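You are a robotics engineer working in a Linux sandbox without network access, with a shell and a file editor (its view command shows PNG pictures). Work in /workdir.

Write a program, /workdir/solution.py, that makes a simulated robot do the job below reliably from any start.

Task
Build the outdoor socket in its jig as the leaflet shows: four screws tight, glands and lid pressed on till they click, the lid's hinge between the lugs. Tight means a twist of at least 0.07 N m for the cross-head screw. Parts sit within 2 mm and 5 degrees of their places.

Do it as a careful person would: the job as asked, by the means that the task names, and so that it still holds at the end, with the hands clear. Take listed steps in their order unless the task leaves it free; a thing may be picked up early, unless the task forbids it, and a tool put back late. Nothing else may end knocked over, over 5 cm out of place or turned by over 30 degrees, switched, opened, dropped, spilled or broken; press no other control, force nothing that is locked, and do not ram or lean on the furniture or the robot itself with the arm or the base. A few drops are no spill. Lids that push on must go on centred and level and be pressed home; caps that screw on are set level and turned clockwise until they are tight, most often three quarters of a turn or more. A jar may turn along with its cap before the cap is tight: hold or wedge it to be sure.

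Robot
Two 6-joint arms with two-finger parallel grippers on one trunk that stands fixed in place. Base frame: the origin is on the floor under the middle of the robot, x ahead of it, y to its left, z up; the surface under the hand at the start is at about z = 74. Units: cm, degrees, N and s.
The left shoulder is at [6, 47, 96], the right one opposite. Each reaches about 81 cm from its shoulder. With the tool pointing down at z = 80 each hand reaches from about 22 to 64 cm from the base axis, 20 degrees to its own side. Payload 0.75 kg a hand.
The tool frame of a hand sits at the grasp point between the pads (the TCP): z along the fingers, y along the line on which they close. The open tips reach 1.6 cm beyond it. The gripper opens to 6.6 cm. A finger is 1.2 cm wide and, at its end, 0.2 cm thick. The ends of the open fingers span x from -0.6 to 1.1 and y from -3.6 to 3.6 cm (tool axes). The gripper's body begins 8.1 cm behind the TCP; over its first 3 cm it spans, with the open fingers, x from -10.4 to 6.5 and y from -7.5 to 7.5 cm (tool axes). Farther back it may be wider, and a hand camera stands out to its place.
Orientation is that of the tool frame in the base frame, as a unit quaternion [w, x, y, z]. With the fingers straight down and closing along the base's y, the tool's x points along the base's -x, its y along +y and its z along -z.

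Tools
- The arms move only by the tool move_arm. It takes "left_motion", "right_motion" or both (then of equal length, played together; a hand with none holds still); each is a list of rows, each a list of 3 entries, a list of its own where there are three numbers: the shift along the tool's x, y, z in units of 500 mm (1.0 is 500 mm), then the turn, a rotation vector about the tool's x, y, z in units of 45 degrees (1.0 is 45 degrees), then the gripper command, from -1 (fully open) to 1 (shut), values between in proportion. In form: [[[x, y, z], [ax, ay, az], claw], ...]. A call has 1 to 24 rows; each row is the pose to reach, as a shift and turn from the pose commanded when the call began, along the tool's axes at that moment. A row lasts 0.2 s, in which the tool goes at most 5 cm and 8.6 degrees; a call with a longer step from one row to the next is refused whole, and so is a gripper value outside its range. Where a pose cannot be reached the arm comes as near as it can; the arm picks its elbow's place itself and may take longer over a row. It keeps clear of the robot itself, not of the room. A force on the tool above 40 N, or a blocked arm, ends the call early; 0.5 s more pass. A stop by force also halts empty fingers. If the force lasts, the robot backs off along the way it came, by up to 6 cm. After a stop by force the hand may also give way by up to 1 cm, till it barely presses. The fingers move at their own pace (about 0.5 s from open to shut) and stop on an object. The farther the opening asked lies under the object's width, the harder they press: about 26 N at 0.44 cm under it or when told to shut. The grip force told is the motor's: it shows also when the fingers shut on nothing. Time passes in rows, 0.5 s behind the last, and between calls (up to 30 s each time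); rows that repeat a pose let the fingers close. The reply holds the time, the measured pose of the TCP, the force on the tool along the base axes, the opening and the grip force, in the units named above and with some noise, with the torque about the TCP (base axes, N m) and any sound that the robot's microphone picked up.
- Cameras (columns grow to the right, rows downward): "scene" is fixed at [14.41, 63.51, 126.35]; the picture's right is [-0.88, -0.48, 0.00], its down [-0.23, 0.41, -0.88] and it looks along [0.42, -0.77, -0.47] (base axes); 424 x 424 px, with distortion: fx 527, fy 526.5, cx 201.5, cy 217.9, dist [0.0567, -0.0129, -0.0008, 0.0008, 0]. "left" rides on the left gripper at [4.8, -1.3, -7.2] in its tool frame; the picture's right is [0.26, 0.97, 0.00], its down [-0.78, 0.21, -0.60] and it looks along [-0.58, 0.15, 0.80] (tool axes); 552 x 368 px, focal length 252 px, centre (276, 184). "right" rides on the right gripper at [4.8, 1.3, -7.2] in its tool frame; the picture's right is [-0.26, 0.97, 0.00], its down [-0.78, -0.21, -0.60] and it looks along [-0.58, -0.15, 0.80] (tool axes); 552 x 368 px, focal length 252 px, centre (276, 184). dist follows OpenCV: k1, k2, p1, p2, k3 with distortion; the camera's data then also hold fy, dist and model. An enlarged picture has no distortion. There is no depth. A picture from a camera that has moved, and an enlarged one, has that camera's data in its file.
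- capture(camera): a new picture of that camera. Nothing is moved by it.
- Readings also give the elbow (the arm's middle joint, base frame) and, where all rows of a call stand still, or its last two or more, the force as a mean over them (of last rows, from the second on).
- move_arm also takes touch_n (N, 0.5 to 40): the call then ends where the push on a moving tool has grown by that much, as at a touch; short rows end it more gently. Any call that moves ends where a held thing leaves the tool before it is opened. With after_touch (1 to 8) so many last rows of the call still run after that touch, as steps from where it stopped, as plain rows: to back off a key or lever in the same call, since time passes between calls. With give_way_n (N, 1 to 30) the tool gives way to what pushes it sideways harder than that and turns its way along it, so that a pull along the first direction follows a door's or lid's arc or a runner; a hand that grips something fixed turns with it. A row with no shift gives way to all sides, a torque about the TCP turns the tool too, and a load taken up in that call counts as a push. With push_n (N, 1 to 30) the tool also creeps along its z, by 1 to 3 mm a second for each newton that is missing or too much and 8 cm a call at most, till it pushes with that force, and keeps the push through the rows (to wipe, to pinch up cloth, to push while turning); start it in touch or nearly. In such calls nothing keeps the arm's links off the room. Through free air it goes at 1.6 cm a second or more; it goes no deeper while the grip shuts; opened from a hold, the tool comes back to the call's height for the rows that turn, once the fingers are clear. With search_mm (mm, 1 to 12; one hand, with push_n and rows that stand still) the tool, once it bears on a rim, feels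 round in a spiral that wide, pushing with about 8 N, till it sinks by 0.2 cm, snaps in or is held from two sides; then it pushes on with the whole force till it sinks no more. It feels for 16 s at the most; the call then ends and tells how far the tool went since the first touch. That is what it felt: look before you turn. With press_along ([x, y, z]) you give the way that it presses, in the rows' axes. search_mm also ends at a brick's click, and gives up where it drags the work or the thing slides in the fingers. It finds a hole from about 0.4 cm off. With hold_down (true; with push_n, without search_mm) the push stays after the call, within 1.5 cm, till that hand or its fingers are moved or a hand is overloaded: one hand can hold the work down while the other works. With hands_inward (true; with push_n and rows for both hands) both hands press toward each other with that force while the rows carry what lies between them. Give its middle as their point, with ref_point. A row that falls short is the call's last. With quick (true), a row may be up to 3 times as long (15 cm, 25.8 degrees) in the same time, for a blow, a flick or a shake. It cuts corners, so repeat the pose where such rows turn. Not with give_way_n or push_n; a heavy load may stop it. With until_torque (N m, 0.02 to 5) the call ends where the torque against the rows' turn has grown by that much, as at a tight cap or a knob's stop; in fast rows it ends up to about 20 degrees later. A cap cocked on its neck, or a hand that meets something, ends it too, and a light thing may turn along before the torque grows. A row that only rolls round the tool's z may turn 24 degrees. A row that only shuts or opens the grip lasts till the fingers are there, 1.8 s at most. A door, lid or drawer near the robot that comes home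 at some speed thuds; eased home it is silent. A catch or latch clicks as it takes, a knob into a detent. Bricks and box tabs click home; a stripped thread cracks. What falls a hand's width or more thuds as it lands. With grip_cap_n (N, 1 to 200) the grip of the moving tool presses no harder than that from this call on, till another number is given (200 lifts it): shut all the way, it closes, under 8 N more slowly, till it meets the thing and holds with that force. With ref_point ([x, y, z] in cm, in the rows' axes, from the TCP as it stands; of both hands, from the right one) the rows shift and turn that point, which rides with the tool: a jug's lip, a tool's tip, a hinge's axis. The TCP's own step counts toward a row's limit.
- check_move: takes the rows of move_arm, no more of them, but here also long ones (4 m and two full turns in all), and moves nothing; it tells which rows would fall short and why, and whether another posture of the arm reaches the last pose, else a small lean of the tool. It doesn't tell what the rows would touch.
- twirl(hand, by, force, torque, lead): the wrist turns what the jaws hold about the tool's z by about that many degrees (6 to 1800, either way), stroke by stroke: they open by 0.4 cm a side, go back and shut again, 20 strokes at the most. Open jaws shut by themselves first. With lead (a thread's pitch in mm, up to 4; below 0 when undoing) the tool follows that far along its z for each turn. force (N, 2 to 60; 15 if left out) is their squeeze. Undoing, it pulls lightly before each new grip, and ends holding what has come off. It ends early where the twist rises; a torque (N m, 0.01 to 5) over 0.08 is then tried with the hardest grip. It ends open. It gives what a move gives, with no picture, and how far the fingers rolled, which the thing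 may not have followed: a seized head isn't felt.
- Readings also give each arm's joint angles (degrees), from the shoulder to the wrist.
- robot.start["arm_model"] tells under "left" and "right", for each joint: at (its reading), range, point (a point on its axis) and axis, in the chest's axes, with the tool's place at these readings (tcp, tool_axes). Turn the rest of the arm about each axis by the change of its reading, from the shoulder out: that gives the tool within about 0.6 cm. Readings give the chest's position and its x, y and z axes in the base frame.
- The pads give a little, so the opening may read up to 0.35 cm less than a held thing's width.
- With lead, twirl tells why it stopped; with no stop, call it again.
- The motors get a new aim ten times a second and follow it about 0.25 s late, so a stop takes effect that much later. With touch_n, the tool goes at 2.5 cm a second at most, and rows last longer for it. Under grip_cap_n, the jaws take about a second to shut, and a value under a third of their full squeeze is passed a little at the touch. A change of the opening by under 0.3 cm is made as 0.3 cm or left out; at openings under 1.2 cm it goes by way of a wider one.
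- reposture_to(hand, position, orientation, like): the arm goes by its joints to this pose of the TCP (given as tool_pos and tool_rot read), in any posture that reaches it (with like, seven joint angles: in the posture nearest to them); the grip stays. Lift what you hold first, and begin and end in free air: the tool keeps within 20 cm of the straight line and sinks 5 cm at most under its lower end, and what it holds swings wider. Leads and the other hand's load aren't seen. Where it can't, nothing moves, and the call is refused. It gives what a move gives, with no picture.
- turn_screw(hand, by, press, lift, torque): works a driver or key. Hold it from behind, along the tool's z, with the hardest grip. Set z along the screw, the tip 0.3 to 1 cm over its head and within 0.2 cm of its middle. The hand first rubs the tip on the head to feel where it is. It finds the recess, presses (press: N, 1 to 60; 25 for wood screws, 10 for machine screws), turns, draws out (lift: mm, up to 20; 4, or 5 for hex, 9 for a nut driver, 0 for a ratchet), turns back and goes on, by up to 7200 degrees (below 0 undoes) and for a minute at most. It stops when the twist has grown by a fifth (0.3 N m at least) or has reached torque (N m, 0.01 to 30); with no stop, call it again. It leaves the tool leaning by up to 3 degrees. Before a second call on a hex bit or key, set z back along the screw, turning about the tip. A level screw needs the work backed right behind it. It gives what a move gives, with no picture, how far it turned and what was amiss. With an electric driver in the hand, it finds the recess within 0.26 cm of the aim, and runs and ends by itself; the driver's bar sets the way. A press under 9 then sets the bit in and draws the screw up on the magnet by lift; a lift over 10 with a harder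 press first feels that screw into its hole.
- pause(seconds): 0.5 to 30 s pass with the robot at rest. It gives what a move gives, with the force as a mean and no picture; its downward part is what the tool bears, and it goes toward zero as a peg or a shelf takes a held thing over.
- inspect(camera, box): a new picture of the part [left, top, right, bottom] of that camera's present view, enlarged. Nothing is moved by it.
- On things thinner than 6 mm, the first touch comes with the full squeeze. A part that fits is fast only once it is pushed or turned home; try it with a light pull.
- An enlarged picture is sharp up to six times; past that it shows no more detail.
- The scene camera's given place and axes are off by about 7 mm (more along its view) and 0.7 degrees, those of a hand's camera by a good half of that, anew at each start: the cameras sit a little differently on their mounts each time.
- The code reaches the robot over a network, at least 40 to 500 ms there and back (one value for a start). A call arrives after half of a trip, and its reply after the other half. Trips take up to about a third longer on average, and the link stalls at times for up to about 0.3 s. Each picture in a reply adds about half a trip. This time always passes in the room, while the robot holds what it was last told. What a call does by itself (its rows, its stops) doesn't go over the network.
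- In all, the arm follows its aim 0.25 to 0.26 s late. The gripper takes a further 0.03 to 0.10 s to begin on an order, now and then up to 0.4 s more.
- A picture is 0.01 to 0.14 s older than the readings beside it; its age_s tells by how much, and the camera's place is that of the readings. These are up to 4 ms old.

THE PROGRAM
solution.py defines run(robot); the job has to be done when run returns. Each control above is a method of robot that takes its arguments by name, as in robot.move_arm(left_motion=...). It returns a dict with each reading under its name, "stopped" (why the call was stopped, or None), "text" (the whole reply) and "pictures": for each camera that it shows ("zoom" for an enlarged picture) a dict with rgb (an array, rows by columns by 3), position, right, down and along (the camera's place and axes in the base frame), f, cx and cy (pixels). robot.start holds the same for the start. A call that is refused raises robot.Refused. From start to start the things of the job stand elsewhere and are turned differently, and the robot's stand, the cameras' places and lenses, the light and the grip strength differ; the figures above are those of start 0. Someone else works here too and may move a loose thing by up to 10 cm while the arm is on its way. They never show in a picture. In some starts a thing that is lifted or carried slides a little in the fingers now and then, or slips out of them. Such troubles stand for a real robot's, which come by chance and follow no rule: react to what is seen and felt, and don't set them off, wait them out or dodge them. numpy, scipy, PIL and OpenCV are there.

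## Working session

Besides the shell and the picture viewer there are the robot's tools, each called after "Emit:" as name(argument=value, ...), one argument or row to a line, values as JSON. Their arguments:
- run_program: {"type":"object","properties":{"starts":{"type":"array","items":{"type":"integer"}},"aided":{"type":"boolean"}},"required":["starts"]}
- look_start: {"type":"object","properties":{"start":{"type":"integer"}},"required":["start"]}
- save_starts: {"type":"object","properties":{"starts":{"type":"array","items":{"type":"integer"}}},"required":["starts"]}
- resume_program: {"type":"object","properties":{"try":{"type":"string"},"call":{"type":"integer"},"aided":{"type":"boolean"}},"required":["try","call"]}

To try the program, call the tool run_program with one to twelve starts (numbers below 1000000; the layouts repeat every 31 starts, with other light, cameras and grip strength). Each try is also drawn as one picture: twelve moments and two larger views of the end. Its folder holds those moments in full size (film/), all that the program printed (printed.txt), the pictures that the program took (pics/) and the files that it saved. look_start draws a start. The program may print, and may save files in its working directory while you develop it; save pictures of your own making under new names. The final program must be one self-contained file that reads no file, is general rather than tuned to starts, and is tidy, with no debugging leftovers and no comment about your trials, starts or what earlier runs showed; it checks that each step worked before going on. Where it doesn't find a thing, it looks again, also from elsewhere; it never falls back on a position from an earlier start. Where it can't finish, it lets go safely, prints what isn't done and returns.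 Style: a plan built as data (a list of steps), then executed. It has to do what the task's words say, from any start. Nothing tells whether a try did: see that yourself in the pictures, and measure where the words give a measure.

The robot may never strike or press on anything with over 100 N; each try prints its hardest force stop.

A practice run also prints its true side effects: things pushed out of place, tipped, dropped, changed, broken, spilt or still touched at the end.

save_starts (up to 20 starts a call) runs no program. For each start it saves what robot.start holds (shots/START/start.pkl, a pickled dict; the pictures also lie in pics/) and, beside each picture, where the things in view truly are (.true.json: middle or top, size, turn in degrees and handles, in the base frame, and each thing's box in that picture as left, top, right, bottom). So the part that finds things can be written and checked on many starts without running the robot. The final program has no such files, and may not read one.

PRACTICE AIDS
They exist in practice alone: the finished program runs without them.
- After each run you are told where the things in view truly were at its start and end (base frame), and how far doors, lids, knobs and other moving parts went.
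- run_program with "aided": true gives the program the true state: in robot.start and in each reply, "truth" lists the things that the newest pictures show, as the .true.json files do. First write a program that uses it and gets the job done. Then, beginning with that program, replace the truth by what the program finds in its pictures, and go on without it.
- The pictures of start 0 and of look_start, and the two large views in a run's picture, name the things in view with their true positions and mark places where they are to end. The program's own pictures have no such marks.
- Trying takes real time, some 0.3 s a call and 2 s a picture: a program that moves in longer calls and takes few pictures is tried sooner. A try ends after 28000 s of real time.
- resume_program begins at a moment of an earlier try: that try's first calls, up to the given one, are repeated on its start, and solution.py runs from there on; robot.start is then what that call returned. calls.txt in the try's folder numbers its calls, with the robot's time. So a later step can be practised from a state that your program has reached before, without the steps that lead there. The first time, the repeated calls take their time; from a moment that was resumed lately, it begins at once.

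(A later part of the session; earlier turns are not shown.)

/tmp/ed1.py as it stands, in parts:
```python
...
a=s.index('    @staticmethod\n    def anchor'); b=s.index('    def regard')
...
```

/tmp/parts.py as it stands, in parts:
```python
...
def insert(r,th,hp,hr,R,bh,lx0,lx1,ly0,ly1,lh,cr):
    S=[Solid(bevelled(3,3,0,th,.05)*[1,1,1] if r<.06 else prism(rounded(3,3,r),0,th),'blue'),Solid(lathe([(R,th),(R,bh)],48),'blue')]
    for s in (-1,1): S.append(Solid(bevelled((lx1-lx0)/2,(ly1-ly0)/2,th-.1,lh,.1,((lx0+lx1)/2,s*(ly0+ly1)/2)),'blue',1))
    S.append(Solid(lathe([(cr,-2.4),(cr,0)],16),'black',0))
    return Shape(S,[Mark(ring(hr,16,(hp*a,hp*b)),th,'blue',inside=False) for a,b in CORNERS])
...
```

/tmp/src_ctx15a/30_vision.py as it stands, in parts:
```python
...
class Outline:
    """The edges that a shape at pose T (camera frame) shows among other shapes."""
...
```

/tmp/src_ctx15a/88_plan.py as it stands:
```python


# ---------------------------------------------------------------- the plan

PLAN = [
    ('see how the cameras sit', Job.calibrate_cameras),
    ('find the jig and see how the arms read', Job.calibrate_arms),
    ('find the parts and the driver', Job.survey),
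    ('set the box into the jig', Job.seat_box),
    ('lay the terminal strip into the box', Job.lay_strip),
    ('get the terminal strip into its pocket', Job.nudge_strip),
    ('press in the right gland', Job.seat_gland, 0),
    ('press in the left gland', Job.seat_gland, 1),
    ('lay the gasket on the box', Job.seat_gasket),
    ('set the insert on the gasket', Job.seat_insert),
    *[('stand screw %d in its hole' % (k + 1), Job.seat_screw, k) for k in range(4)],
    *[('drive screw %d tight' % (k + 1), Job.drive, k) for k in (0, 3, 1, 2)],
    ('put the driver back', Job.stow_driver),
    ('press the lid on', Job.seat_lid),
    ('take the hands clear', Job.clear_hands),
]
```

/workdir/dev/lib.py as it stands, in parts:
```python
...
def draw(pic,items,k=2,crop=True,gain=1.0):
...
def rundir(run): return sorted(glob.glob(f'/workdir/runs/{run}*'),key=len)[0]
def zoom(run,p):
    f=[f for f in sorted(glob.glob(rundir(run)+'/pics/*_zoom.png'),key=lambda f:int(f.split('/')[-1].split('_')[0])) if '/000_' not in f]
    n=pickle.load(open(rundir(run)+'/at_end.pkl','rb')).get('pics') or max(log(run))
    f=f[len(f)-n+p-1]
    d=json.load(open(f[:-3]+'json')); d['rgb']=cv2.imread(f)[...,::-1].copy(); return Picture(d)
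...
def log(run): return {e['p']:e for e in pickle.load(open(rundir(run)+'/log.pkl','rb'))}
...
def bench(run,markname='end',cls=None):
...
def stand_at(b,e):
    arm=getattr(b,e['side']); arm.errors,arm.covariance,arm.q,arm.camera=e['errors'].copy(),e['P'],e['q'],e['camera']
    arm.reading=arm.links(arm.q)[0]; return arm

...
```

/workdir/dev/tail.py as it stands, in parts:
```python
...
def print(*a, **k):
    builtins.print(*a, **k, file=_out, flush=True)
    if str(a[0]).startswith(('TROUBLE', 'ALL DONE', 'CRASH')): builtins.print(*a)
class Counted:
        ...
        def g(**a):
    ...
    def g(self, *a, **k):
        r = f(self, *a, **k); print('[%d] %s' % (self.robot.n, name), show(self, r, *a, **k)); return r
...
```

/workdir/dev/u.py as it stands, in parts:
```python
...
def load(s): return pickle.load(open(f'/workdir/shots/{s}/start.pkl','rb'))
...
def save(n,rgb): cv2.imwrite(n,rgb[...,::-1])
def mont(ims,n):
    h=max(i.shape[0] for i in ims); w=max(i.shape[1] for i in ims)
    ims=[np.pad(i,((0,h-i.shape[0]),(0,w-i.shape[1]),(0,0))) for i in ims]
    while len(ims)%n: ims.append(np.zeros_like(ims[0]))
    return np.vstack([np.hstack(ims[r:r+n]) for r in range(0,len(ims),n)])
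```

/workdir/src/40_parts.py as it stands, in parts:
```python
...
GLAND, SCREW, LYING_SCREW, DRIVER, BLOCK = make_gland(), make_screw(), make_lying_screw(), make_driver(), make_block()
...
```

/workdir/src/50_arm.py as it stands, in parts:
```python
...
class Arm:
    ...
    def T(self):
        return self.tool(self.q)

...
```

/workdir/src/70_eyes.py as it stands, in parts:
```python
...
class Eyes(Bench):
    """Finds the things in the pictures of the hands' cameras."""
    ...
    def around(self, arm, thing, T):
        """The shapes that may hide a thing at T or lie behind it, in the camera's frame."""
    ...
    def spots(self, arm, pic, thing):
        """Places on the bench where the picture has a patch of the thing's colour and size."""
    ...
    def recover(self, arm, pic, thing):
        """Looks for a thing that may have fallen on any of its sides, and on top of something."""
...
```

```bash
cd /workdir; cat src/85_job.py src/88_plan.py src/90_run.py; cat /tmp/t.py
```

```text
# ---------------------------------------------------------------- the job

SEEKING = np.vstack([[0, 0], ring(0.18, 5)[[0, 2, 4, 1, 3]], ring(0.35, 7)[[0, 3, 6, 2, 5, 1, 4]]])    # strokes across a hole
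# Places along the foot of the terminal strip where it may be pushed, each with the direction that it faces.
SHOVES = [(s * np.array(p), s * out) for s in (-1, 1)
          for p, out in (((1.7, 0, 0), X), ((-1.1, 0.8, 0), Y), ((0, 0.8, 0), Y), ((1.1, 0.8, 0), Y))]


class Job(Driving):
    """The steps of the leaflet."""

    errand = None
    retried = False

    def calibrate_cameras(self):
        for arm in self.arms:
            self.calibrate(arm)

    def calibrate_arms(self):
        """Finds the jig and looks at it from several places."""
        self.search([self.jig])
        for side, position, heading, lean in LOOKOUTS:
            arm, T = getattr(self, side), pose(position, pointing(heading, lean))
            if self.in_view(arm, self.jig, T) > 0.7 and blur(arm.doubt(self.jig.T, arm.solve(T))) > 0.2:
                self.travel(arm, T)
                self.locate(arm, self.jig)

    def survey(self):
        self.search(self.things[:8])

    def fetch(self, part, aside=False):
        """Gets a part into a hand that can seat it, and gives that arm, the grip and the seat.  Or only puts it aside."""
        self.stow_driver()
        arm = self.holder(part)
        self.retried = bool(arm) and not self.retried
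        if arm:
            self.travel(arm, arm.lifted)
            self.regard(arm, 0.3, 4)
            if not self.retried:
                self.put_down(arm)
        for _ in range(14):
            if not self.holder(part):
                self.search([self.carrier(part)])
                self.errand = self.plan(part, aside)
                if not self.errand:
                    self.make_way(part)
                    continue
                if not self.pick(self.errand[0], part, self.errand[1]):
                    continue
            arm, grip, goal, last = self.errand
            if not last:
                self.set_down(arm, grip, goal)
            if last or aside:
                return arm, grip, goal
        raise Trouble('could not get hold of the ' + part.name)

    def make_way(self, part):
        """Puts aside what keeps the hands from a part or its seat, or else rakes the part out to where they reach it."""
        for other in (self.strip, self.gasket, self.insert, self.lid):
            if other is not part and other.T is not None and not other.fixed:
                T, other.T = other.T, None
                helps = self.plan(part)
                other.T = T
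                if helps and self.plan(other, True):
                    self.fetch(other, True)
                    return
        if self.carrier(part) is not part or not self.choices(part, part.grips, part.alike(self.jig.T @ part.seat), True):
            raise Trouble('there is no way to bring the %s to its place' % part.name)
        self.rake(part)
        self.stow_driver()

    def sight_jig(self, arm, goal):
        """Unless the arm is known well in that posture, corrects it from one nearby where the held part hides little of the jig."""
        def merit(T):
            q = arm.solve(T, goal, spare=1)
            if q is None or self.room(self.balls(arm, q, arm.width), self.placed()) < 1.5:
                return -np.inf
            return min(self.in_view(arm, self.jig, T), 0.6) - 0.006 * arm.apart(q, goal)

        views = [pose(shift) @ arm.tool(goal) for shift in itertools.product((-8, -4, -2, 0, 2, 4), range(-8, 9, 4), (0, 3, 7))]
        for T in sorted(views, key=merit, reverse=True)[:4]:
            print('  doubt %.2f' % blur(arm.doubt(self.jig.T, goal)))  # DEV
            if blur(arm.doubt(self.jig.T, goal)) > 0.16 and merit(T) > -np.inf:
                self.travel(arm, arm.solve(T, goal))
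                if not self.locate(arm, self.jig):
                    arm.forget()

    def line_up(self, arm, seat, height, reference, within=0.08):
        """Brings the held part to rest on the axis of its seat, that far from it."""
        part, way, place = arm.held, -seat[:3, 2], inv(reference.T) @ seat
        for attempt in range(6):
            self.regard(arm)
            if not self.locate(arm, reference) and blur(arm.doubt(seat)) > 0.2:
                raise Trouble('the %s does not show' % reference.name)
            T, point = reference.T @ place @ pose(Z * height) @ inv(arm.grip), apply(arm.grip, Z * part.shape.low[2])
            off = arm.off(T, point)
            print('  line up', off.round(2), rotvec(arm.T @ inv(T)).round(1))  # DEV
            if arm.near(T, way, point, within * 1.2 + attempt ** 2 / 100, 0.25) and norm(rotvec(arm.T @ inv(T))) < 1.2 + attempt / 5:
                return T, point
            arm.settle(T, way, point, within * (1 + attempt / 4))
        raise Trouble('the %s cannot be lined up' % part.name)

    def bring(self, part):
        """Fetches a part and holds it before its seat."""
        arm, grip, seat = self.fetch(part)
        poses = [seat @ pose(Z * height) @ inv(arm.grip) for height in (part.lift, grip.drop)]
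        way = arm.through(poses)
        if way is not None:
            self.sight_jig(arm, way[0])
        self.travel(arm, *poses)
        return arm, grip, seat

    def leave(self, arm, grip, seat, away=4.0):
        """Lets go of a part at its seat and backs off."""
        part = self.release(arm, grip.loose)
        part.T, part.fixed = seat, True
        arm.go(pose(seat[:3, 2] * away) @ arm.T, step=0.6, rest=2)
        arm.jaws(OPEN)

    def sits(self, arm, part, seat):
        """Looks whether a part lies in its seat, and notes where it is.  None if it does not show."""
        if not self.locate(arm, self.jig):
            return None
        pic = self.snap(arm, apply(part.T, part.shape.points), 1.0)
        reach, prior = (0.6, spread(0.3, 0.3, 6, 4)) if part.period else (0.2, spread(0.3, 0.02, 4, 4))
        fit = self.match(arm, pic, part, [part.T], reach, prior)
        if fit.score < min(part.sure, 0.55) or fit.count < 60:
            return None
        seen = arm.T @ arm.camera @ fit.T
        sight = (seen - arm.T @ arm.camera)[:3, 3]
        misjudged = np.clip((seat - seen)[:3, 3] @ unit(sight), *np.array([-0.0008, 0.0008]) * (sight @ sight))
        off = untwist(inv(seat) @ pose(misjudged * unit(sight)) @ seen)
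        print('  misfit', part.name, off)  # DEV
        part.fixed = all(np.less([norm(off[:2]), abs(off[2]), norm(off[3:])], part.misfit))
        part.T, part.askew = seat if part.fixed else seen, not part.fixed
        return part.fixed

    def verify(self, part):
        """Makes sure that a part lies in its seat; in doubt, from other sides too.  The strip need only be near it."""
        seat, seen = part.T, False
        for arm, q in [(self.errand[0], None), *self.viewpoints(part.middle, 18)]:
            if q is not None:
                self.travel(arm, q)
            seen |= self.sits(arm, part, seat) is not None
            if seen and (part.fixed or part is self.strip):
                return
        if not seen:
            part.lose(fallen=True)
        raise Trouble('the %s does not sit right' % part.name)

    def fit(self, part, seat_it):
        """Brings a part to its seat, seats it in its own way and makes sure of it.  The jig is then known by the big ones too."""
        if not part.fixed:
            seat_it(*self.bring(part))
        self.verify(part)
        if part in (self.box, self.gasket, self.insert):
            self.jig.hold(self.jig.holds + [(part, inv(self.jig.T) @ part.T)])

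    @staticmethod
    def work_in(arm, seat, point, depth, step=0.2):
        """Brings the held part along its seat's axis to `depth` of it, wriggling it where it catches."""
        T, way, arm.heard = seat @ inv(arm.grip), -seat[:3, 2], ''
        for _ in range(3):
            short = arm.feel(T, way, 0.3, point, 4, step)
            aim = max(short - 0.6, 0)
            if short > depth and not arm.wriggle(pose(-way * aim) @ T, way, point, SEEKING @ seat[:3, :2].T, max(depth - aim, 0.3), 3):
                break
            if -arm.off(T, point) @ way < depth:
                return
        arm.go(pose(-way * arm.held.lift) @ T, step=0.4)
        raise Trouble('the %s does not go in' % arm.held.name)

    def press_home(self, arm, way, point, forces):
        """Pushes ever harder till there is a click."""
        T = arm.T
        for force in forces:
            arm.push([way * force * k for k in (0.7, 0.85, 1)], point, T)
            print('   press', force, arm.off(T, point).round(2), arm.force.round(1))  # DEV
            if 'snap' in arm.heard:
                break
        arm.push([way * force * k for k in (0.6, 0.3, 0)], point, arm.T)
        return 'snap' in arm.heard

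    def poke(self, arm, spot):
        """Presses down on a spot under the hand with the shut fingers till there is a click."""
        point = min((TIP + X * x for x in (-0.48, 0.48)), key=lambda p: apply(arm.T, p)[2])
        T = pose(spot - apply(arm.T, point)) @ arm.T
        arm.jaws(0)
        arm.settle(pose(Z * 0.9) @ T, point=point, within=0.15)
        arm.feel(T, -Z, 0.3, point)
        clicked = self.press_home(arm, -Z, point, (10, 15, 20, 25, 30, 34))
        arm.go(pose(Z * 4) @ T, step=0.6, rest=2)
        arm.jaws(OPEN)
        return clicked

    def seat_box(self, arm, grip, seat):
        _, point = self.line_up(arm, seat, 5.9, self.jig, 0.1)
        self.work_in(arm, seat, point, 0.4, step=0.4)
        self.leave(arm, grip, seat)

    def lay_strip(self, arm, grip, seat):
        """Lets the strip go over its pocket: lower down the fingers have no room to open."""
        self.line_up(arm, seat, 4.0, self.jig, 0.12)
        self.line_up(arm, seat, grip.drop, self.jig, 0.04)
        self.leave(arm, grip, seat, 5.0)

    def nudge_strip(self):
        """If the strip has caught on the rim of its pocket, pushes it with the driver's bit till it drops in."""
        def tool(tip, z):
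            return pose(apply(seat, np.r_[np.clip(tip[:2], -2.25, 2.25), z]), upright) @ inv(arm.grip)

        strip = self.strip
        if strip.fixed:
            return
        seat = min(strip.alike(self.jig.T @ strip.seat), key=lambda T: norm(rotvec(inv(T) @ strip.T)))
        arm = self.holder(self.driver) or self.take_driver()
        upright, _ = self.stance(arm, seat[:3, 3])
        self.travel(arm, tool(X, 7.5))
        for k in range(16):
            self.regard(arm)
            if self.sits(arm, strip, seat):
                break
            now = inv(seat) @ strip.T
            spot, out = max(SHOVES, key=lambda s: (apply(now, s[0]) - s[0]) @ (s[1] * (1, 1.6, 0) + 0.5 * Z))
            over = max((apply(now, spot) - spot) @ out, 0)
            touch = apply(now, spot + Z) + 0.28 * out
            start, end = touch + 0.3 * out, touch - (over + 0.06 + 0.01 * k) * out
            print('  shove', spot, 'over %.2f' % over, start.round(2), end.round(2))  # DEV
            tip = arm.grip[:3, 3]
            arm.go(tool(start, 3.2), rest=2)
            arm.settle(tool(start, 2.3), point=tip, within=0.1)
            arm.go(tool(start, 0.75), step=0.3, rest=2)
            print('   down', arm.off(tool(start, 0.75), tip).round(2), arm.force)  # DEV
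            arm.go(tool(end, 0.75), step=0.08, rest=2)
            print('   end', arm.off(tool(end, 0.75), tip).round(2), arm.force)  # DEV
            arm.go(tool(start, 0.9), step=0.2)
            arm.go(tool(start, 3.2), step=0.5, rest=2)
        arm.go(tool(X, 3.2))
        arm.go(tool(X, 7.5), rest=2)
        if not strip.fixed:
            raise Trouble('the terminal strip does not drop into its pocket')

    def press_in(self, gland):
        if gland.fixed:
            return
        arm, grip, seat = self.bring(gland)
        _, point = self.line_up(arm, seat, 1.2, self.jig, 0.06)
        self.work_in(arm, seat, point, 0.6)
        if not self.press_home(arm, -seat[:3, 2], point, (10, 14, 18, 22, 26)):
            arm.go(seat @ pose(Z * gland.lift) @ inv(arm.grip), step=0.4)
            raise Trouble('the %s did not click' % gland.name)
        self.leave(arm, grip, seat, gland.lift)

    def seat_gasket(self, arm, grip, seat):
        self.line_up(arm, seat, 1.3, self.jig, 0.12)
        self.line_up(arm, seat, grip.drop, self.jig, 0.06)
        self.leave(arm, grip, seat)

    def seat_insert(self, arm, grip, seat):
        self.line_up(arm, seat, 3.5, self.jig, 0.2)
        _, point = self.line_up(arm, seat, 1.0, self.jig, 0.05)
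        self.work_in(arm, seat, point, 0.9)
        self.leave(arm, grip, seat)

    def seat_screw(self, arm, grip, seat):
        self.hole.T = pose(seat[:3, 3] - Z * 0.8)
        self.locate(arm, self.jig)
        self.locate(arm, self.hole, 0.15)
        for k in range(10):
            aim = self.hole.T[:3, 3] + np.r_[0.35 * SEEKING[max(k - 2, 0)], 0.8]
            above, point = self.line_up(arm, pose(aim, seat), 1.5, self.hole, 0.04)
            T = pose(-Z * 1.5) @ above
            short = arm.feel(T, -Z, 0.0, point, force=2.0, step=0.25)
            if short < 0.38 or short < 0.9 and arm.wriggle(T, -Z, point, at_height(0.8 * SEEKING[:6], 0), 0.3, 2):
                break
            arm.go(pose(Z * 0.3) @ above, step=0.4)
        else:
            raise Trouble('%s does not go into its hole' % arm.held.name)
        self.leave(arm, grip, seat)

    def drive(self, screw):
        """Runs a screw in till the driver's clutch clicks."""
        arm = self.holder(self.driver) or self.take_driver()
        hole = apply(self.jig.T, screw.seat[:3, 3])
        head, _ = self.stance(arm, hole)
        self.travel(arm, pose(Z * 2) @ head @ inv(arm.grip))
        if self.locate(arm, self.jig) and self.locate(arm, screw, 0.2):
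            head[:2, 3] += np.clip(screw.T[:3, 3] - hole, -0.08, 0.08)[:2]
        _, tip = self.line_up(arm, head, 0.6, self.jig, 0.15)
        T = head @ inv(arm.grip)
        for _ in range(4):
            arm.settle(pose(-Z * 0.1) @ T, point=tip, within=0.08, depth=0.15)
            arm.feel(T, -Z, 1.0, tip, force=1.5)
            if arm.near(T, Z, tip, 0.2, 1.0):
                break
        arm.heard, forces = '', np.linspace(2, 12, 5)
        for _ in range(8):
            arm.push([-Z * force for force in forces], tip, pose(Z * arm.off(T, tip)[2]) @ T, rest=10)
            forces = [12]
            if 'click' in arm.heard:
                break
        sunk = arm.near(pose(-Z * 0.8) @ T, Z, tip, 0.3, 0.25)
        print('   drive', arm.off(T, tip), arm.force)  # DEV
        arm.push([-Z * 6, -Z * 2], tip)
        unwound = arm.T @ arm.grip @ turned(Z * 3) @ inv(arm.grip)
        arm.go(unwound, step=0.3, rest=2)
        arm.go(pose(Z * 1.8) @ unwound, step=0.25, rest=2)
        if 'click' not in arm.heard or not sunk:
            raise Trouble('%s did not run in tight' % screw.name)
        screw.T = pose(hole - Z * 0.43)

    def stow_driver(self):
        arm = self.holder(self.driver)
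        if not arm:
            return
        self.bore.T = self.block.T
        mouth, _ = self.stance(arm, self.bore.T[:3, 3], -Z * BORE_DEPTH, yaw_of(self.block.T) + np.arange(-15, 16, 3))
        self.travel(arm, pose(Z * 2.5) @ mouth @ inv(arm.grip))
        if not self.locate(arm, self.bore, 1.2):
            raise Trouble('the hole in the tool block does not show')
        _, tip = self.line_up(arm, pose(self.bore.T[:3, 3], mouth), 0.8, self.bore, 0.12)
        self.work_in(arm, pose(self.bore.T[:3, 3] - Z * BORE_DEPTH, mouth), tip, 0.9, step=0.4)
        arm.sag -= arm.give(arm.q, -Z * DRIVER_WEIGHT, TIP)
        arm.push([np.zeros(3)])
        self.release(arm, OPEN)
        self.driver.T = pose(self.bore.T[:3, 3] - Z * BORE_DEPTH, levelled(self.driver.T))
        self.driver.hold([(self.block, inv(self.driver.T) @ self.block.T)])
        self.driver.askew = True
        arm.go(arm.T @ pose(-Z * 7), rest=2)

    def seat_lid(self, arm, grip, seat):
        self.line_up(arm, seat, 1.8, self.jig, 0.15)
        _, point = self.line_up(arm, seat, 0.9, self.jig, 0.05)
        self.work_in(arm, seat, point, 0.37)
        self.leave(arm, grip, seat)
        self.lid.fixed = False
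        if 'snap' not in arm.heard and not self.poke(arm, apply(seat, Z * 0.95)):
            raise Trouble('the lid did not click')
        self.lid.fixed = True

    def clear_hands(self):
        for arm in self.arms:
            self.park(arm)

    def give_up(self):
        """Puts down what the hands hold and takes them clear."""
        for arm in self.arms:
            with contextlib.suppress(Trouble, self.robot.Refused):
                if arm.held is self.driver:
                    self.stow_driver()
                elif arm.held:
                    self.put_down(arm)
                self.park(arm)


# ---------------------------------------------------------------- the plan

def make_plan(job):
    """The steps in the leaflet's order: what each is for, its method and that method's arguments."""
    return [
        ('see how the cameras sit', job.calibrate_cameras),
        ('find the jig and see how the arms read', job.calibrate_arms),
        ('find the parts and the driver', job.survey),
        ('set the box into the jig', job.fit, job.box, job.seat_box),
        ('lay the terminal strip into the box', job.fit, job.strip, job.lay_strip),
        ('get the terminal strip into its pocket', job.nudge_strip),
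        *[('press in the ' + gland.name, job.press_in, gland) for gland in job.glands],
        ('lay the gasket on the box', job.fit, job.gasket, job.seat_gasket),
        ('set the insert on the gasket', job.fit, job.insert, job.seat_insert),
        *[('stand %s in its hole' % screw.name, job.fit, screw, job.seat_screw) for screw in job.screws],
        *[('drive %s tight' % job.screws[k].name, job.drive, job.screws[k]) for k in (0, 3, 1, 2)],
        ('put the driver back', job.stow_driver),
        ('press the lid on', job.fit, job.lid, job.seat_lid),
        ('take the hands clear', job.clear_hands),
    ]


def attempt(job, task, step, arguments):
    """Does a step, and again if it goes wrong.  Tells whether it worked in the end."""
    for _ in range(7):
        try:
            step(*arguments)
            return True
        except (Trouble, job.robot.Refused) as trouble:
            print('Trying to %s: %s' % (task, trouble))
    return False


def run(robot):
    job = Job(robot)
    plan = make_plan(job)
    for number, (task, step, *arguments) in enumerate(plan):
        if not attempt(job, task, step, arguments):
            job.give_up()
            print('Not done: ' + '; '.join(left[0] for left in plan[number:]))
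            return
    print('The socket is built.')
import sys; sys.path.insert(0,'/workdir/dev')
from lib import *
b=bench('062_start6'); L=log('062_start6'); e=L[141]; p=b.insert; p.T=e['cam']@e['T']; p.fallen=True
for a in b.arms: a.held=None
for k in range(3):
    t=time.time(); r=b.plan(p); print(r and (r[0].side,r[1].lean,r[1].rough,r[1].width,r[2],r[3]),time.time()-t)
    if not r: break
    p.T=r[2]
run='062_start131'
b=bench(run); e=[e for e in pickle.load(open(rundir(run)+'/log.pkl','rb')) if e['p']==184][0]; arm=stand_at(b,e); arm.width=6.6; arm.held=None
p=b.screws[3]; p.T=None; p.fallen=True; p.last_seen=np.array([36,-19,75.]); b.snap=lambda *a,**k: zoom(run,184)
t=time.time(); print(b.recover(arm,zoom(run,183),p),p.T,p.middle,time.time()-t)
r=b.plan(p); print(r and (r[0].side,r[1].lean,r[1].rough,r[1].width,r[2],r[3]),time.time()-t)
pic=zoom(run,184); save('/tmp/a.png',draw(pic,[(LYING_SCREW,inv(arm.T@arm.camera)@p.T)],3))
b=bench('062_start13','s4'); a=b.right; a.q=np.array([44.718,-9.281,13.52,-3.856,82.474,-131.099]); t=time.time()
for q in a.line(pose(Z*5)@a.T,0.6): print(q,untwist(inv(a.T)@a.tool(q)))
print(time.time()-t)
```

```bash
cd /workdir; cat dev/lib.py; cat dev/tail.py; cat dev/full.py; cat dev/stress.py; cat dev/part.py; cat dev/mk.py
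```

```text
import glob,sys
sys.path.insert(0,'/workdir/dev')
from u import save,mont,load,truth
import pickle,json,time
import os
for _f in sorted(glob.glob('/workdir/src/*.py')):
    if os.path.basename(_f)<os.environ.get('UPTO','89'): exec(compile(open(_f).read(),_f,'exec'))
np.set_printoptions(suppress=True,linewidth=200,precision=3)
def picfile(run,i):
    f=glob.glob(f'/workdir/runs/{run:03d}_*/pics/{i:03d}_*.png')[0]
    d=json.load(open(f[:-3]+'json')); d['rgb']=cv2.imread(f)[...,::-1].copy(); return Picture(d)
def draw(pic,items,k=2,crop=True,gain=1.0):
    im=cv2.resize(np.clip(pic.rgb*float(gain),0,255).astype(np.uint8),None,fx=k,fy=k,interpolation=cv2.INTER_CUBIC); us=[]
    for i,(sh,T) in enumerate(items):
        o=Outline(pic,sh,T,[x for j,x in enumerate(items) if j!=i],3.0)
        if not len(o.P): continue
        u,n,off,w=o.search(pic,T,3); g=(w*np.exp(-.5*(off/1.)**2)).max(1)
        if i==0: us=u
        for p,q,sg in zip(u,g,o.signed):
            c=((0,255,0) if sg else (0,255,255)) if q>.3 else ((255,0,0) if sg else (255,0,255))
            x,y=np.round((p+.5)*k-.5).astype(int); im[max(y,0):y+2,max(x,0):x+2]=c
    if crop and len(us):
        a=np.maximum((us.min(0)-15)*k,0).astype(int); b=((us.max(0)+15)*k).astype(int); im=im[a[1]:b[1],a[0]:b[0]]
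    return im
def tune(make,par,free,obs,iters=6,widths=(3,1.5,1),step=0.01,verbose=True,prior=None):
    "obs: list of [pic,T,others]; refines poses and the shape's parameters together"
    for it in range(iters):
        wd=widths[min(it*len(widths)//iters,len(widths)-1)]
        sh=make(**par); H=np.eye(len(free))/0.3**2; b=np.zeros(len(free))
        shp=[make(**{**par,k:par[k]+step}) for k in free]; sc=[]
        from scipy.spatial import cKDTree
        for ob in obs:
            pic=ob[0]; f=refine(pic,sh,ob[1],ob[2],widths=(wd,),prior=prior); ob[1]=T=f.T; sc.append(f.score)
            o=Outline(pic,sh,T,ob[2],2.0); u,n,off,w=o.search(pic,T,int(2.5*wd+2))
            near=w*np.exp(-.5*(off/wd)**2); tot=near.sum(1); r=(near*off).sum(1)/np.maximum(tot,1e-9); W=tot/(tot+.25)
            J=o.slopes(pic,T,np.zeros(3)); K=[]
            for s2 in shp:
                o2=Outline(pic,s2,T,ob[2],2.0); u2,n2=o2.project(pic,T)
                dd,ii=cKDTree(np.c_[u2,n2*6]).query(np.c_[u,n*6])
                K.append(np.where(dd<2.5,np.sum((u2[ii]-u)*unit(n+n2[ii]),1)/step,0))
            K=np.array(K).T; A=(J.T*W)@J+(np.eye(6)*1e-3 if prior is None else prior); B=(J.T*W)@K; Ai=inv(A)
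            H+=(K.T*W)@K-B.T@Ai@B; b+=(K.T*W)@r-B.T@Ai@((J.T*W)@r)
        d=np.linalg.solve(H,b)
        for k,x in zip(free,d): par[k]+=float(np.clip(x,-.15,.15))
    if verbose: print({k:round(v,3) for k,v in par.items()},'\n sd',np.sqrt(np.diag(inv(H))),'\n scores',np.round(sc,2))
    return par
def rectify(pic,T,o,a,b,ra,rb,ppc=40,gain=1.,grid=1.):
    "plane o+a*s+b*t in the frame T (camera frame); s to the right, t upward"
    s=np.arange(ra[0],ra[1],1/ppc); t=np.arange(rb[1],rb[0],-1/ppc); S,Tt=np.meshgrid(s,t)
    u=pic.pixels(apply(T,np.array(o)+S[...,None]*np.array(a)+Tt[...,None]*np.array(b))).astype(np.float32)
    im=np.clip(cv2.remap(pic.rgb,u[...,0],u[...,1],cv2.INTER_CUBIC)*float(gain),0,255).astype(np.uint8)
    for x in np.arange(np.ceil(ra[0]/grid)*grid,ra[1],grid):
        i=int(round((x-ra[0])*ppc)); im[::4,min(i,im.shape[1]-1)]=(255,0,0) if abs(x)<1e-6 else (0,255,0); cv2.putText(im,f'{x:g}',(i+1,10),0,.35,(255,255,0))
    for y in np.arange(np.ceil(rb[0]/grid)*grid,rb[1],grid):
        j=int(round((rb[1]-y)*ppc)); im[min(j,im.shape[0]-1),::4]=(255,0,0) if abs(y)<1e-6 else (0,255,0); cv2.putText(im,f'{y:g}',(0,j-1),0,.35,(255,255,0))
    return im
def rundir(run): return sorted(glob.glob(f'/workdir/runs/{run}*'),key=len)[0]
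def zoom(run,p):
    f=[f for f in sorted(glob.glob(rundir(run)+'/pics/*_zoom.png'),key=lambda f:int(f.split('/')[-1].split('_')[0])) if '/000_' not in f]
    n=pickle.load(open(rundir(run)+'/at_end.pkl','rb')).get('pics') or max(log(run))
    f=f[len(f)-n+p-1]
    d=json.load(open(f[:-3]+'json')); d['rgb']=cv2.imread(f)[...,::-1].copy(); return Picture(d)
SH={'jig':'JIG','stand':'STAND','electric driver':'DRIVER','box':'BOX','insert':'INSERT','lid':'LID','gasket':'GASKET','terminal strip':'STRIP','right gland':'GLAND','left gland':'GLAND','tool block':'BLOCK','hole in the tool block':'BORE','gasket rest':'REST'}
def shape_of(n): return make_fingers(n) if not isinstance(n,str) else SCREW_HOLE if n=='screw hole' else SCREW if 'screw' in n else globals()[SH[n]]
def log(run): return {e['p']:e for e in pickle.load(open(rundir(run)+'/log.pkl','rb'))}
def ob(run,p):
    e=log(run)[p]; return [zoom(run,p),e['T'],[(shape_of(n),T) for n,T in e['others']]]
class Rb: pass
def bench(run,markname='end',cls=None):
    d=pickle.load(open(rundir(run)+'/at_%s.pkl'%markname,'rb')); r=Rb(); r.start=d['start']; r.n=0
    for v in r.start['pictures'].values(): v['rgb']=np.zeros((368,552,3),np.uint8)
    b=(cls or Job)(r)
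    for a,s in zip(b.arms,d['arms']):
        a.__dict__.update(s); a.held=None if s['held'] is None else b.things[s['held']]
    for t,s in zip(b.things,d['things']):
        t.__dict__.update(s); t.hold([(b.things[i],T) for i,T in s['holds']])
    return b
def stand_at(b,e):
    arm=getattr(b,e['side']); arm.errors,arm.covariance,arm.q,arm.camera=e['errors'].copy(),e['P'],e['q'],e['camera']
    arm.reading=arm.links(arm.q)[0]; return arm

def look_of(e):
    sh=shape_of(e['name']); H=e.get('holds',[])
    return Shape(sh.solids+[s.moved(T) for n,T in H for s in shape_of(n).solids],sh.marks+[s.moved(T) for n,T in H for s in shape_of(n).marks])
def why(b,part,poses,seated,arms=None,show=25):
    rows=[]
    for arm in arms or b.arms:
      for T in poses:
        for g in part.grips:
            drop,lift,op=(g.drop,part.lift,g.loose) if seated else (0,3.,g.opening)
            q=arm.solve(T@pose(Z*drop)@g.T,np.array([0,0,0,0,60,0]),spare=2)
            if q is None: continue
            ab=arm.solve(T@pose(Z*lift)@g.T,q,spare=2)
            B=b.balls(arm,q,op,False); gaps={t.name:round(float(b.room(B,[t],False)),2) for t in b.placed(part)}; gaps['table']=round(float(b.room(B,[],False)),2)
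            k=min(gaps,key=gaps.get)
            if gaps[k]>=gaps['table']: k='table/back'
            rows.append((min(gaps.values()),arm.side[0],g.lean,'F' if g.flipped else 'n',(T@g.T)[:3,2].round(2),(T@g.T)[:3,1].round(2),k,q.round(0),None if ab is None else round(np.abs(ab-q).max())))
    for r in sorted(rows,key=lambda r:-r[0])[:show]: print(*r)

# ================================================================ DEV
import pickle, base64, zlib
np.set_printoptions(suppress=True, linewidth=200, precision=2)
import builtins
_out = open('dev.txt', 'w')
def print(*a, **k):
    builtins.print(*a, **k, file=_out, flush=True)
    if str(a[0]).startswith(('TROUBLE', 'ALL DONE', 'CRASH')): builtins.print(*a)
class Counted:
    def __init__(s, robot, n=0):
        s._r, s.n, s.pics, s.truth, s.clock = robot, n, 0, None, 0
        s.start = robot.start
    def __getattr__(s, k):
        f = getattr(s._r, k)
        if k == 'Refused': return f
        def g(**a):
            s.n += 1
            r = f(**a)
            if k == 'inspect': s.pics += 1
            s.truth = r.get('truth', s.truth); s.clock = r.get('clock', s.clock)
            if k == 'check_move' and 'short' in r['text']: print('  [%d] CHECK' % s.n, r['text'][:400])
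            if 'out of reach' in r['text']: print('  [%d] SHORT' % s.n, [l for l in r['text'].split('\n') if 'out of reach' in l])
            if r.get('stopped'): print('  [%d] STOPPED' % s.n, r['stopped'])
            for l in r['text'].split('\n'):
                if any(w in l.lower() for w in ('sound', 'snap', 'click', 'thud', 'crack', 'heard', 'microphone')): print('  [%d] ' % s.n, l[:200])
            return r
        return g
LOG = []
_match = Eyes.match
def _m(self, arm, pic, thing, guesses, reach, prior):
    fit = _match(self, arm, pic, thing, guesses, reach, prior)
    if pic.f > arm.lens.f * 1.001 or len(guesses) < 4:
        W = arm.T @ arm.camera @ fit.T; g = min(guesses, key=lambda g: norm(rotvec(inv(g) @ W)))
        print('  [%d p%d] %s sees %s %.2f n%d reach %.1f d' % (self.robot.n, self.robot.pics, arm.side[0], thing.name, fit.score, fit.count, reach), (W - g)[:3, 3], rotvec(W @ inv(g)).round(1))
        names = {id(t.shape): t.name for t in self.things}
        LOG.append(dict(n=self.robot.n, p=self.robot.pics, side=arm.side, name=thing.name, holds=[(h.name, T) for h, T in thing.holds], T=fit.T, score=fit.score, guesses=guesses, reach=reach, prior=prior,
                        others=[(names.get(id(s), round(arm.width, 2)), T) for s, T in self.around(arm, thing, guesses[0])],
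                        cam=arm.T @ arm.camera, camera=arm.camera, q=arm.q, truth=self.robot.truth, errors=arm.errors.copy(), P=arm.covariance, info=fit.info, count=fit.count, evidence=fit.evidence))
    return fit
Eyes.match = _m
def traced(cls, name, show):
    f = getattr(cls, name)
    def g(self, *a, **k):
        r = f(self, *a, **k); print('[%d] %s' % (self.robot.n, name), show(self, r, *a, **k)); return r
    setattr(cls, name, g)
traced(Driving, 'clearing', lambda s, r, a, p: (p.T[:3, 3], r))
traced(Hands, 'plan', lambda s, r, p, *a: r and (p.name, a, r[0].side, r[1].lean, apply(r[1].T, TIP), 'F' if r[1].flipped else 'n', r[2][:2, 3], round(yaw_of(r[2])), (r[2] @ r[1].T)[:3, 2], r[3]))
traced(Hands, 'pick', lambda s, r, arm, p, g: (r, arm.width, None if not r else untwist(g.T @ arm.grip)))
traced(Arm, 'jaws', lambda s, r, o, *a: (o, s.width))
traced(Arm, 'settle', lambda s, r, T, *a, **k: (s.off(T), rotvec(s.T @ inv(T))))
SET = []
_follow = Arm.follow
def _f(self, path, learn=0.6, rest=1, **o):
    sag, q0 = self.sag.copy(), self.q
    r = _follow(self, path, learn, rest, **o)
    if learn != 0.6: SET.append(dict(n=self.robot.n, side=self.side, path=path[-5:], q0=q0, q=self.q, sag=sag, way=self.way, off=self.off(self.tool(path[-1])), held=self.held and self.held.name))
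    return r
Arm.follow = _f
def dump(b):
    idx = lambda t: None if t is None else b.things.index(t)
    return dict(n=b.robot.n, pics=b.robot.pics, start={k: v for k, v in b.robot.start.items()},
                arms=[{k: (idx(v) if k == 'held' else v) for k, v in a.__dict__.items() if k not in ('robot', 'lens')} for a in b.arms],
                things=[dict({k: v for k, v in t.__dict__.items() if k in ('T', 'fixed', 'height', 'done', 'fallen', 'last_seen', 'askew')}, holds=[(idx(h), T) for h, T in t.holds]) for t in b.things],
                extra=getattr(b, 'extra', None), at_block=getattr(b, 'at_block', None))
def mark(b, name):
    d = dump(b); st = d['start'] = {k: v for k, v in d['start'].items() if k != 'truth'}
    st['pictures'] = {k: {kk: (vv[:1, :1] * 0 if kk == 'rgb' else vv) for kk, vv in v.items()} for k, v in st['pictures'].items()}
    pickle.dump(d, open('at_%s.pkl' % name, 'wb')); print('MARK', name, 'call', b.robot.n, 'clock', b.robot.clock)
def begin(cls, robot, state):
    if state is None:
        b = cls(Counted(robot)); b.extra = None; return b
    d = pickle.loads(zlib.decompress(base64.b64decode(state)))
    r = Counted(robot, d['n']); r.start = d['start']
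    for v in r.start['pictures'].values(): v['rgb'] = np.zeros((368, 552, 3), np.uint8)
    b = cls(r); b.extra = d['extra']; b.at_block = d.get('at_block')
    for a, s in zip(b.arms, d['arms']):
        a.__dict__.update(s); a.held = None if s['held'] is None else b.things[s['held']]
    for t, s in zip(b.things, d['things']):
        t.__dict__.update(s); t.hold([(b.things[i], T) for i, T in s['holds']])
    return b
def tru(b, name):
    for t in b.robot.truth or []:
        if name in t['name']: print('  TRUTH', t['name'], t['centre'], 'yaw', wrap(t.get('yaw', 0) + 90), 'tilt', t.get('tilt'))
def run(robot):
    b = begin(Job, robot, STATE)
    try: experiment(b)
    except Trouble as e: print('TROUBLE', e)
    except Exception:
        import traceback; print('CRASH', traceback.format_exc()[-700:])
    finally:
        pickle.dump(LOG, open('log.pkl', 'wb')); pickle.dump(SET, open('set.pkl', 'wb')); mark(b, 'end'); print(('.' * 99 + '\n') * 0, end='')
def again(f, *a, n=3):
    for k in range(n):
        try: return f(*a)
        except Slipped as e: print('SLIP', e)
    raise Trouble('slips')
def near_truth(b, name, p):
    c=[t for t in b.robot.truth or [] if name in t['name']]
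    if c:
        t=min(c,key=lambda x:norm(np.subtract(x['centre'][:2],p[:2]))); print('  TRUTH', t['name'], t.get('pivot',t['centre']), 'yaw', t.get('yaw',t.get('now')), 'tilt', t.get('tilt'), t.get('foot_top_z','')); return t
def experiment(b):
    import time,traceback
    for k,(task,step,*args) in enumerate(make_plan(b)):
        if k<(b.extra or 0): continue
        b.extra=k; mark(b,'s%d'%k); print('STEP',k,task); t0=time.process_time()
        for attempt in range(7):
            try: step(*args); break
            except (Trouble,b.robot.Refused) as e: print('TROUBLE in',k,task,':',e)
        else: b.give_up(); return
        print('CPU %.0f'%(time.process_time()-t0))
    print('ALL DONE')
# drops parts on purpose, to try the recovery
def experiment(b):
    import time,traceback,collections
    rng=np.random.default_rng(int(abs(b.robot.start['left_wrist_force'][0])*1000+b.robot.start['left_tool_pos'][0]*100+b.robot.start['right_tool_pos'][2]*1e4)+SEED)
    drops=collections.Counter(); _send=Arm.send; _pick=Hands.pick
    def pick(self,arm,part,grip):
        arm.fuse=None
        r=_pick(self,arm,part,grip)
        key=part.name.split()[-1] if 'screw' not in part.name else 'screw'
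        if r and key in ODDS and drops[part.name]<MOST and rng.random()<ODDS[key]:
            arm.fuse=int(rng.integers(0,22))
        return r
    def send(self,aims,rest=1,**o):
        if self.held and self.held is not b.driver and getattr(self,'fuse',None) is not None and len(aims)>1:
            if self.fuse<len(aims):
                k,self.fuse,part,claw=self.fuse,None,self.held,self.claw; drops[part.name]+=1
                _send(self,aims[:k+1],0)
                self.held=None; self.claw=float(np.clip(1-2*(self.width+0.7)/OPEN,-1,1))
                print('DROP',part.name,(self.T@self.grip)[:3,3])
                _send(self,aims[k:k+4],1); self.claw=claw; _send(self,[self.aim],3)
                part.T=self.T@self.grip; part.lose(True); raise Slipped('dropped '+part.name)
            self.fuse-=len(aims)
        return _send(self,aims,rest,**o)
    Arm.send=send; Hands.pick=pick
    for k,(task,step,*args) in enumerate(make_plan(b)):
        if k<(b.extra or 0) or 14<=k<=18: continue
        b.extra=k; mark(b,'s%d'%k); print('STEP',k,task); t0=time.process_time()
        for attempt in range(7):
            try: step(*args); break
            except (Trouble,b.robot.Refused) as e: print('TROUBLE in' if 'dropped' not in str(e) else 'trouble in',k,task,':',e)
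        else: b.give_up(); print('TROUBLE: gave up; drops',sum(drops.values())); return
        print('CPU %.0f'%(time.process_time()-t0))
    print('ALL DONE; drops',sum(drops.values()))
def experiment(b):
    import time
    for k,(task,step,*args) in enumerate(PLAN[:UPTO+1]):
        if k<(b.extra or 0): continue
        b.extra=k; mark(b,'s%d'%k); print('STEP',k,task); t0=time.process_time()
        for attempt in range(3):
            try: step(*args); break
            except (Trouble,b.robot.Refused) as e: print('TROUBLE in',k,task,':',e)
        else: return
        print('CPU %.0f'%(time.process_time()-t0))
    b.extra=UPTO+1; mark(b,'s%d'%b.extra); print('ALL DONE')
# usage: mk.py experiment.py [RUN_START mark]
import sys,glob,base64,zlib,pickle
s=''.join(open(f).read() for f in sorted(glob.glob('/workdir/src/[1-8]*.py')))+open('/workdir/dev/tail.py').read()+open(sys.argv[1]).read()
st=None
if len(sys.argv)>2:
    f=sorted(glob.glob('/workdir/runs/%s*/at_%s.pkl'%(sys.argv[2],sys.argv[3])),key=len)[0]; raw=open(f,'rb').read(); st=base64.b64encode(zlib.compress(raw)).decode(); print(f,'call',pickle.loads(raw)['n'])
open('/workdir/solution.py','w').write(s+'\nSTATE=%r\n'%st)
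compile(open('/workdir/solution.py').read(),'s','exec')
```

```bash
cd /workdir; export OMP_NUM_THREADS=1 OPENBLAS_NUM_THREADS=1; sed -i 's/PLAN\[:UPTO+1\]/make_plan(b)[:UPTO+1]/' dev/part.py
cat > /tmp/t.py <<'E'
import sys; sys.path.insert(0,'/workdir/dev')
from lib import *
run='062_start131'
b=bench(run); e=[e for e in pickle.load(open(rundir(run)+'/log.pkl','rb')) if e['p']==184][0]; arm=stand_at(b,e); arm.width=6.6; arm.held=None
print(arm.side,[(t.name,None if t.T is None else t.T[:3,3]) for t in b.things])
p=b.screws[3]; p.T=None; p.fallen=True; p.last_seen=np.array([36,-19,75.]); b.snap=lambda *a,**k: zoom(run,184)
print([T[:3,3] for T in b.spots(arm,zoom(run,183),p)])
_m=Eyes.match; F=[]
def m(s,arm,pic,th,g,r,pr):
    f=_m(s,arm,pic,th,g,r,pr); W=arm.T@arm.camera@f.T; print('  match',len(g),g[0][:3,3],'%.2f'%f.score,f.count,'%.2f %.1f'%(f.shown,f.evidence),W[:3,3],W[:3,2]); F.append(f); return f
Eyes.match=m
t=time.time(); print(b.recover(arm,zoom(run,183),p),p.T,time.time()-t)
pic=zoom(run,184); save('/tmp/a.png',mont([draw(pic,[(LYING_SCREW,F[0].T)],2,False),cv2.resize(zoom(run,183).rgb,None,fx=2,fy=2)],1))
E
python3 /tmp/t.py
```

```text
right [('jig', array([49.023, -3.698, 75.4  ])), ('stand', array([ 36.642, -18.975,  75.238])), ('electric driver', array([ 59.796, -24.2  ,  74.784])), ('box', array([49.023, -3.698, 75.4  ])), ('insert', array([49.023, -3.698, 80.6  ])), ('lid', array([46.91 , 25.794, 74.005])), ('gasket', array([49.023, -3.698, 80.4  ])), ('terminal strip', array([49.023, -3.698, 75.7  ])), ('right gland', array([49.023, -6.698, 77.32 ])), ('left gland', array([49.023, -0.698, 77.32 ])), ('screw 1', array([51.313, -1.408, 81.8  ])), ('screw 2', array([51.313, -5.988, 81.8  ])), ('screw 3', array([46.733, -1.408, 81.8  ])), ('screw 4',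 array([ 34.807, -18.413,  75.384])), ('tool block', array([ 59.406, -24.489,  81.165])), ('gasket rest', array([36.471, 24.95 , 75.287]))]
[array([ 35.5  , -18.5  ,  75.237]), array([68.5, -2. , 74. ]), array([68.5,  2.5, 74. ]), array([68.5,  0. , 74. ]), array([68.5, -7. , 74. ])]
  match 30 [ 35.5   -19.478  75.789] 0.93 10 1.00 5.8 [ 34.621 -18.543  75.785] [-0.977 -0.146  0.157]
  match 1 [ 35.5   -18.5    76.137] 0.45 89 1.00 9.0 [ 34.9   -18.47   76.131] [0. 0. 1.]
  match 320 [ 35.499 -19.472  75.952] 0.00 0 0.00 -inf [ 34.589 -18.604  73.814] [-0.977 -0.057  0.207]
  match 30 [68.5   -2.978 74.552] 0.00 0 1.00 -inf [68.5   -2.978 74.552] [ 0.    -0.988  0.156]
  match 1 [68.5 -2.  74.9] 0.00 0 1.00 -inf [68.5 -2.  74.9] [-0. -0.  1.]
  match 30 [68.5    1.522 74.552] 0.00 0 1.00 -inf [68.5    1.522 74.552] [ 0.    -0.988  0.156]
  match 1 [68.5  2.5 74.9] 0.00 0 1.00 -inf [68.5  2.5 74.9] [-0. -0.  1.]
  match 30 [68.5   -0.978 74.552] 0.00 0 1.00 -inf [68.5   -0.978 74.552] [ 0.    -0.988  0.156]
  match 1 [68.5  0.  74.9] 0.00 0 1.00 -inf [68.5  0.  74.9] [-0. -0.  1.]
  match 30 [68.5   -7.978 74.552] 0.00 0 1.00 -inf [68.5   -7.978 74.552] [ 0.    -0.988  0.156]
  match 1 [68.5 -7.  74.9] 0.00 0 1.00 -inf [68.5 -7.  74.9] [-0. -0.  1.]
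False None 1.0009410381317139
```

View /tmp/a.png

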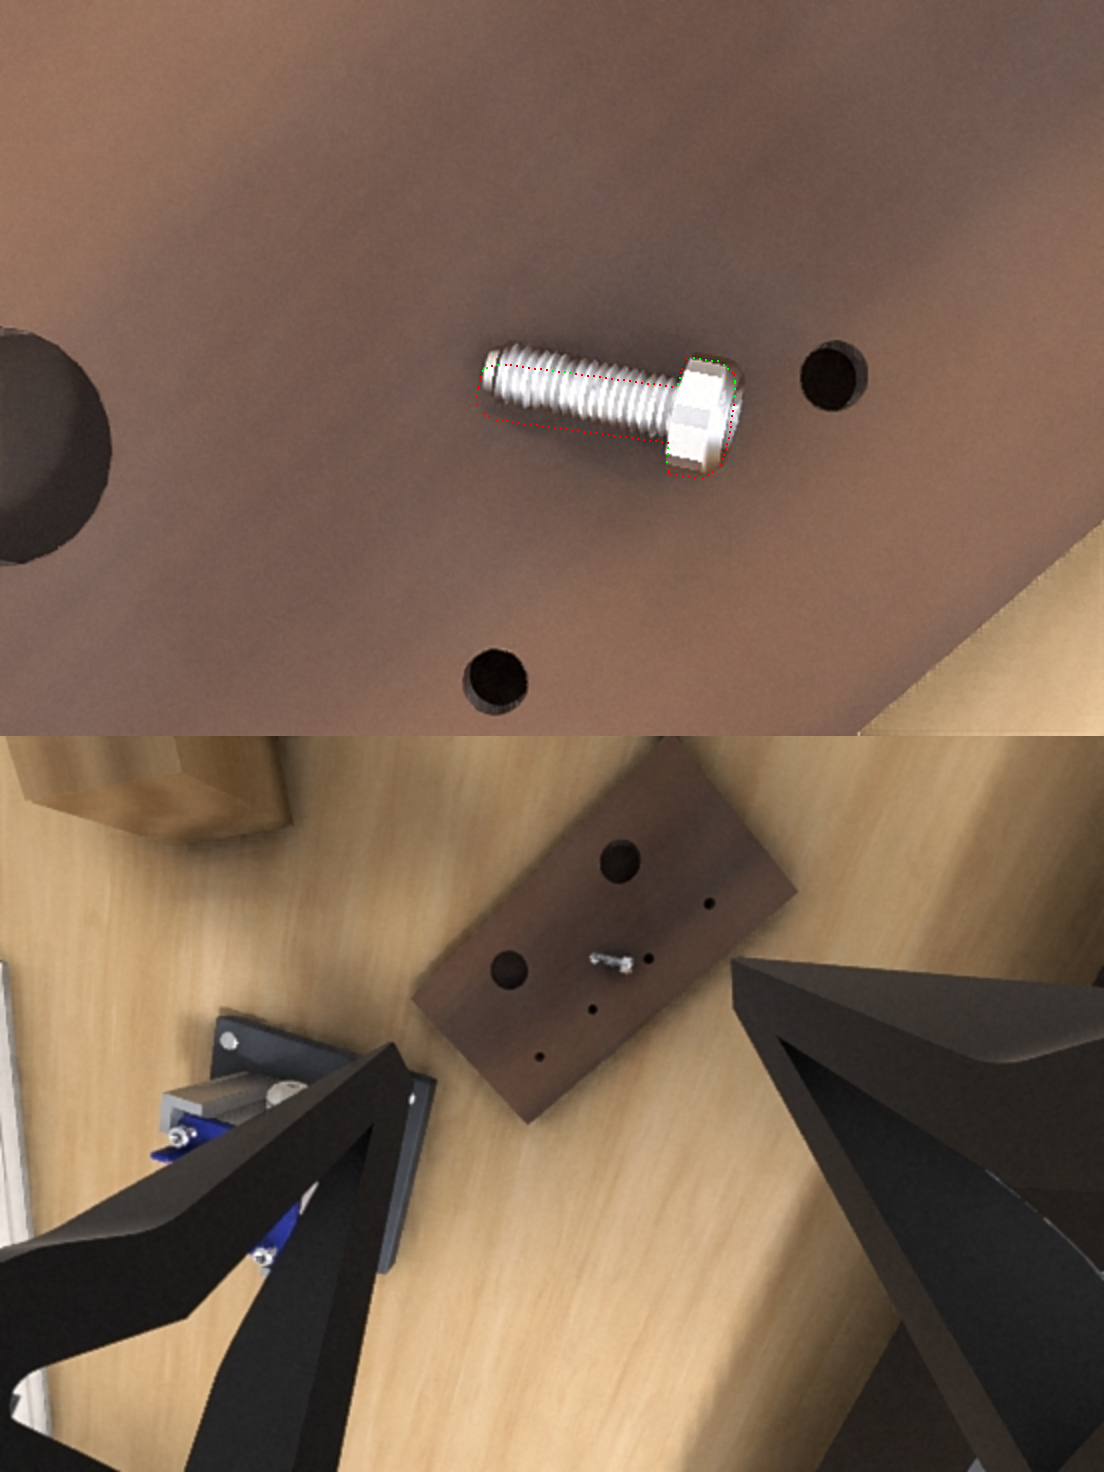

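```bash
cd /workdir; export OMP_NUM_THREADS=1 OPENBLAS_NUM_THREADS=1; cat >> /tmp/t.py <<'E'
oth=b.around(arm,p,arm.T@arm.camera@F[0].T); print(len(oth),e['others'],arm.width)
for o in [[]]+[[x] for x in oth]: print(len(Outline(pic,LYING_SCREW,F[0].T,o,3).P))
E
python3 /tmp/t.py | tail -22
```

```text
  match 30 [ 35.5   -19.478  75.789] 0.93 10 1.00 5.8 [ 34.621 -18.543  75.785] [-0.977 -0.146  0.157]
  match 1 [ 35.5   -18.5    76.137] 0.45 89 1.00 9.0 [ 34.9   -18.47   76.131] [0. 0. 1.]
  match 320 [ 35.499 -19.472  75.952] 0.00 0 0.00 -inf [ 34.589 -18.604  73.814] [-0.977 -0.057  0.207]
  match 30 [68.5   -2.978 74.552] 0.00 0 1.00 -inf [68.5   -2.978 74.552] [ 0.    -0.988  0.156]
  match 1 [68.5 -2.  74.9] 0.00 0 1.00 -inf [68.5 -2.  74.9] [-0. -0.  1.]
  match 30 [68.5    1.522 74.552] 0.00 0 1.00 -inf [68.5    1.522 74.552] [ 0.    -0.988  0.156]
  match 1 [68.5  2.5 74.9] 0.00 0 1.00 -inf [68.5  2.5 74.9] [-0. -0.  1.]
  match 30 [68.5   -0.978 74.552] 0.00 0 1.00 -inf [68.5   -0.978 74.552] [ 0.    -0.988  0.156]
  match 1 [68.5  0.  74.9] 0.00 0 1.00 -inf [68.5  0.  74.9] [-0. -0.  1.]
  match 30 [68.5   -7.978 74.552] 0.00 0 1.00 -inf [68.5   -7.978 74.552] [ 0.    -0.988  0.156]
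  match 1 [68.5 -7.  74.9] 0.00 0 1.00 -inf [68.5 -7.  74.9] [-0. -0.  1.]
False None 1.0012702941894531
2 [(6.6, array([[-0.257,  0.966,  0.006,  0.231],
       [-0.777, -0.203, -0.596, -0.283],
       [-0.575, -0.158,  0.803,  8.784],
       [ 0.   ,  0.   ,  0.   ,  1.   ]])), ('stand', array([[-0.67 , -0.734, -0.109,  1.992],
       [-0.734,  0.634,  0.244, -7.676],
       [-0.11 ,  0.243, -0.964, 24.397],
       [ 0.   ,  0.   ,  0.   ,  1.   ]]))] 6.6
115
115
115
```

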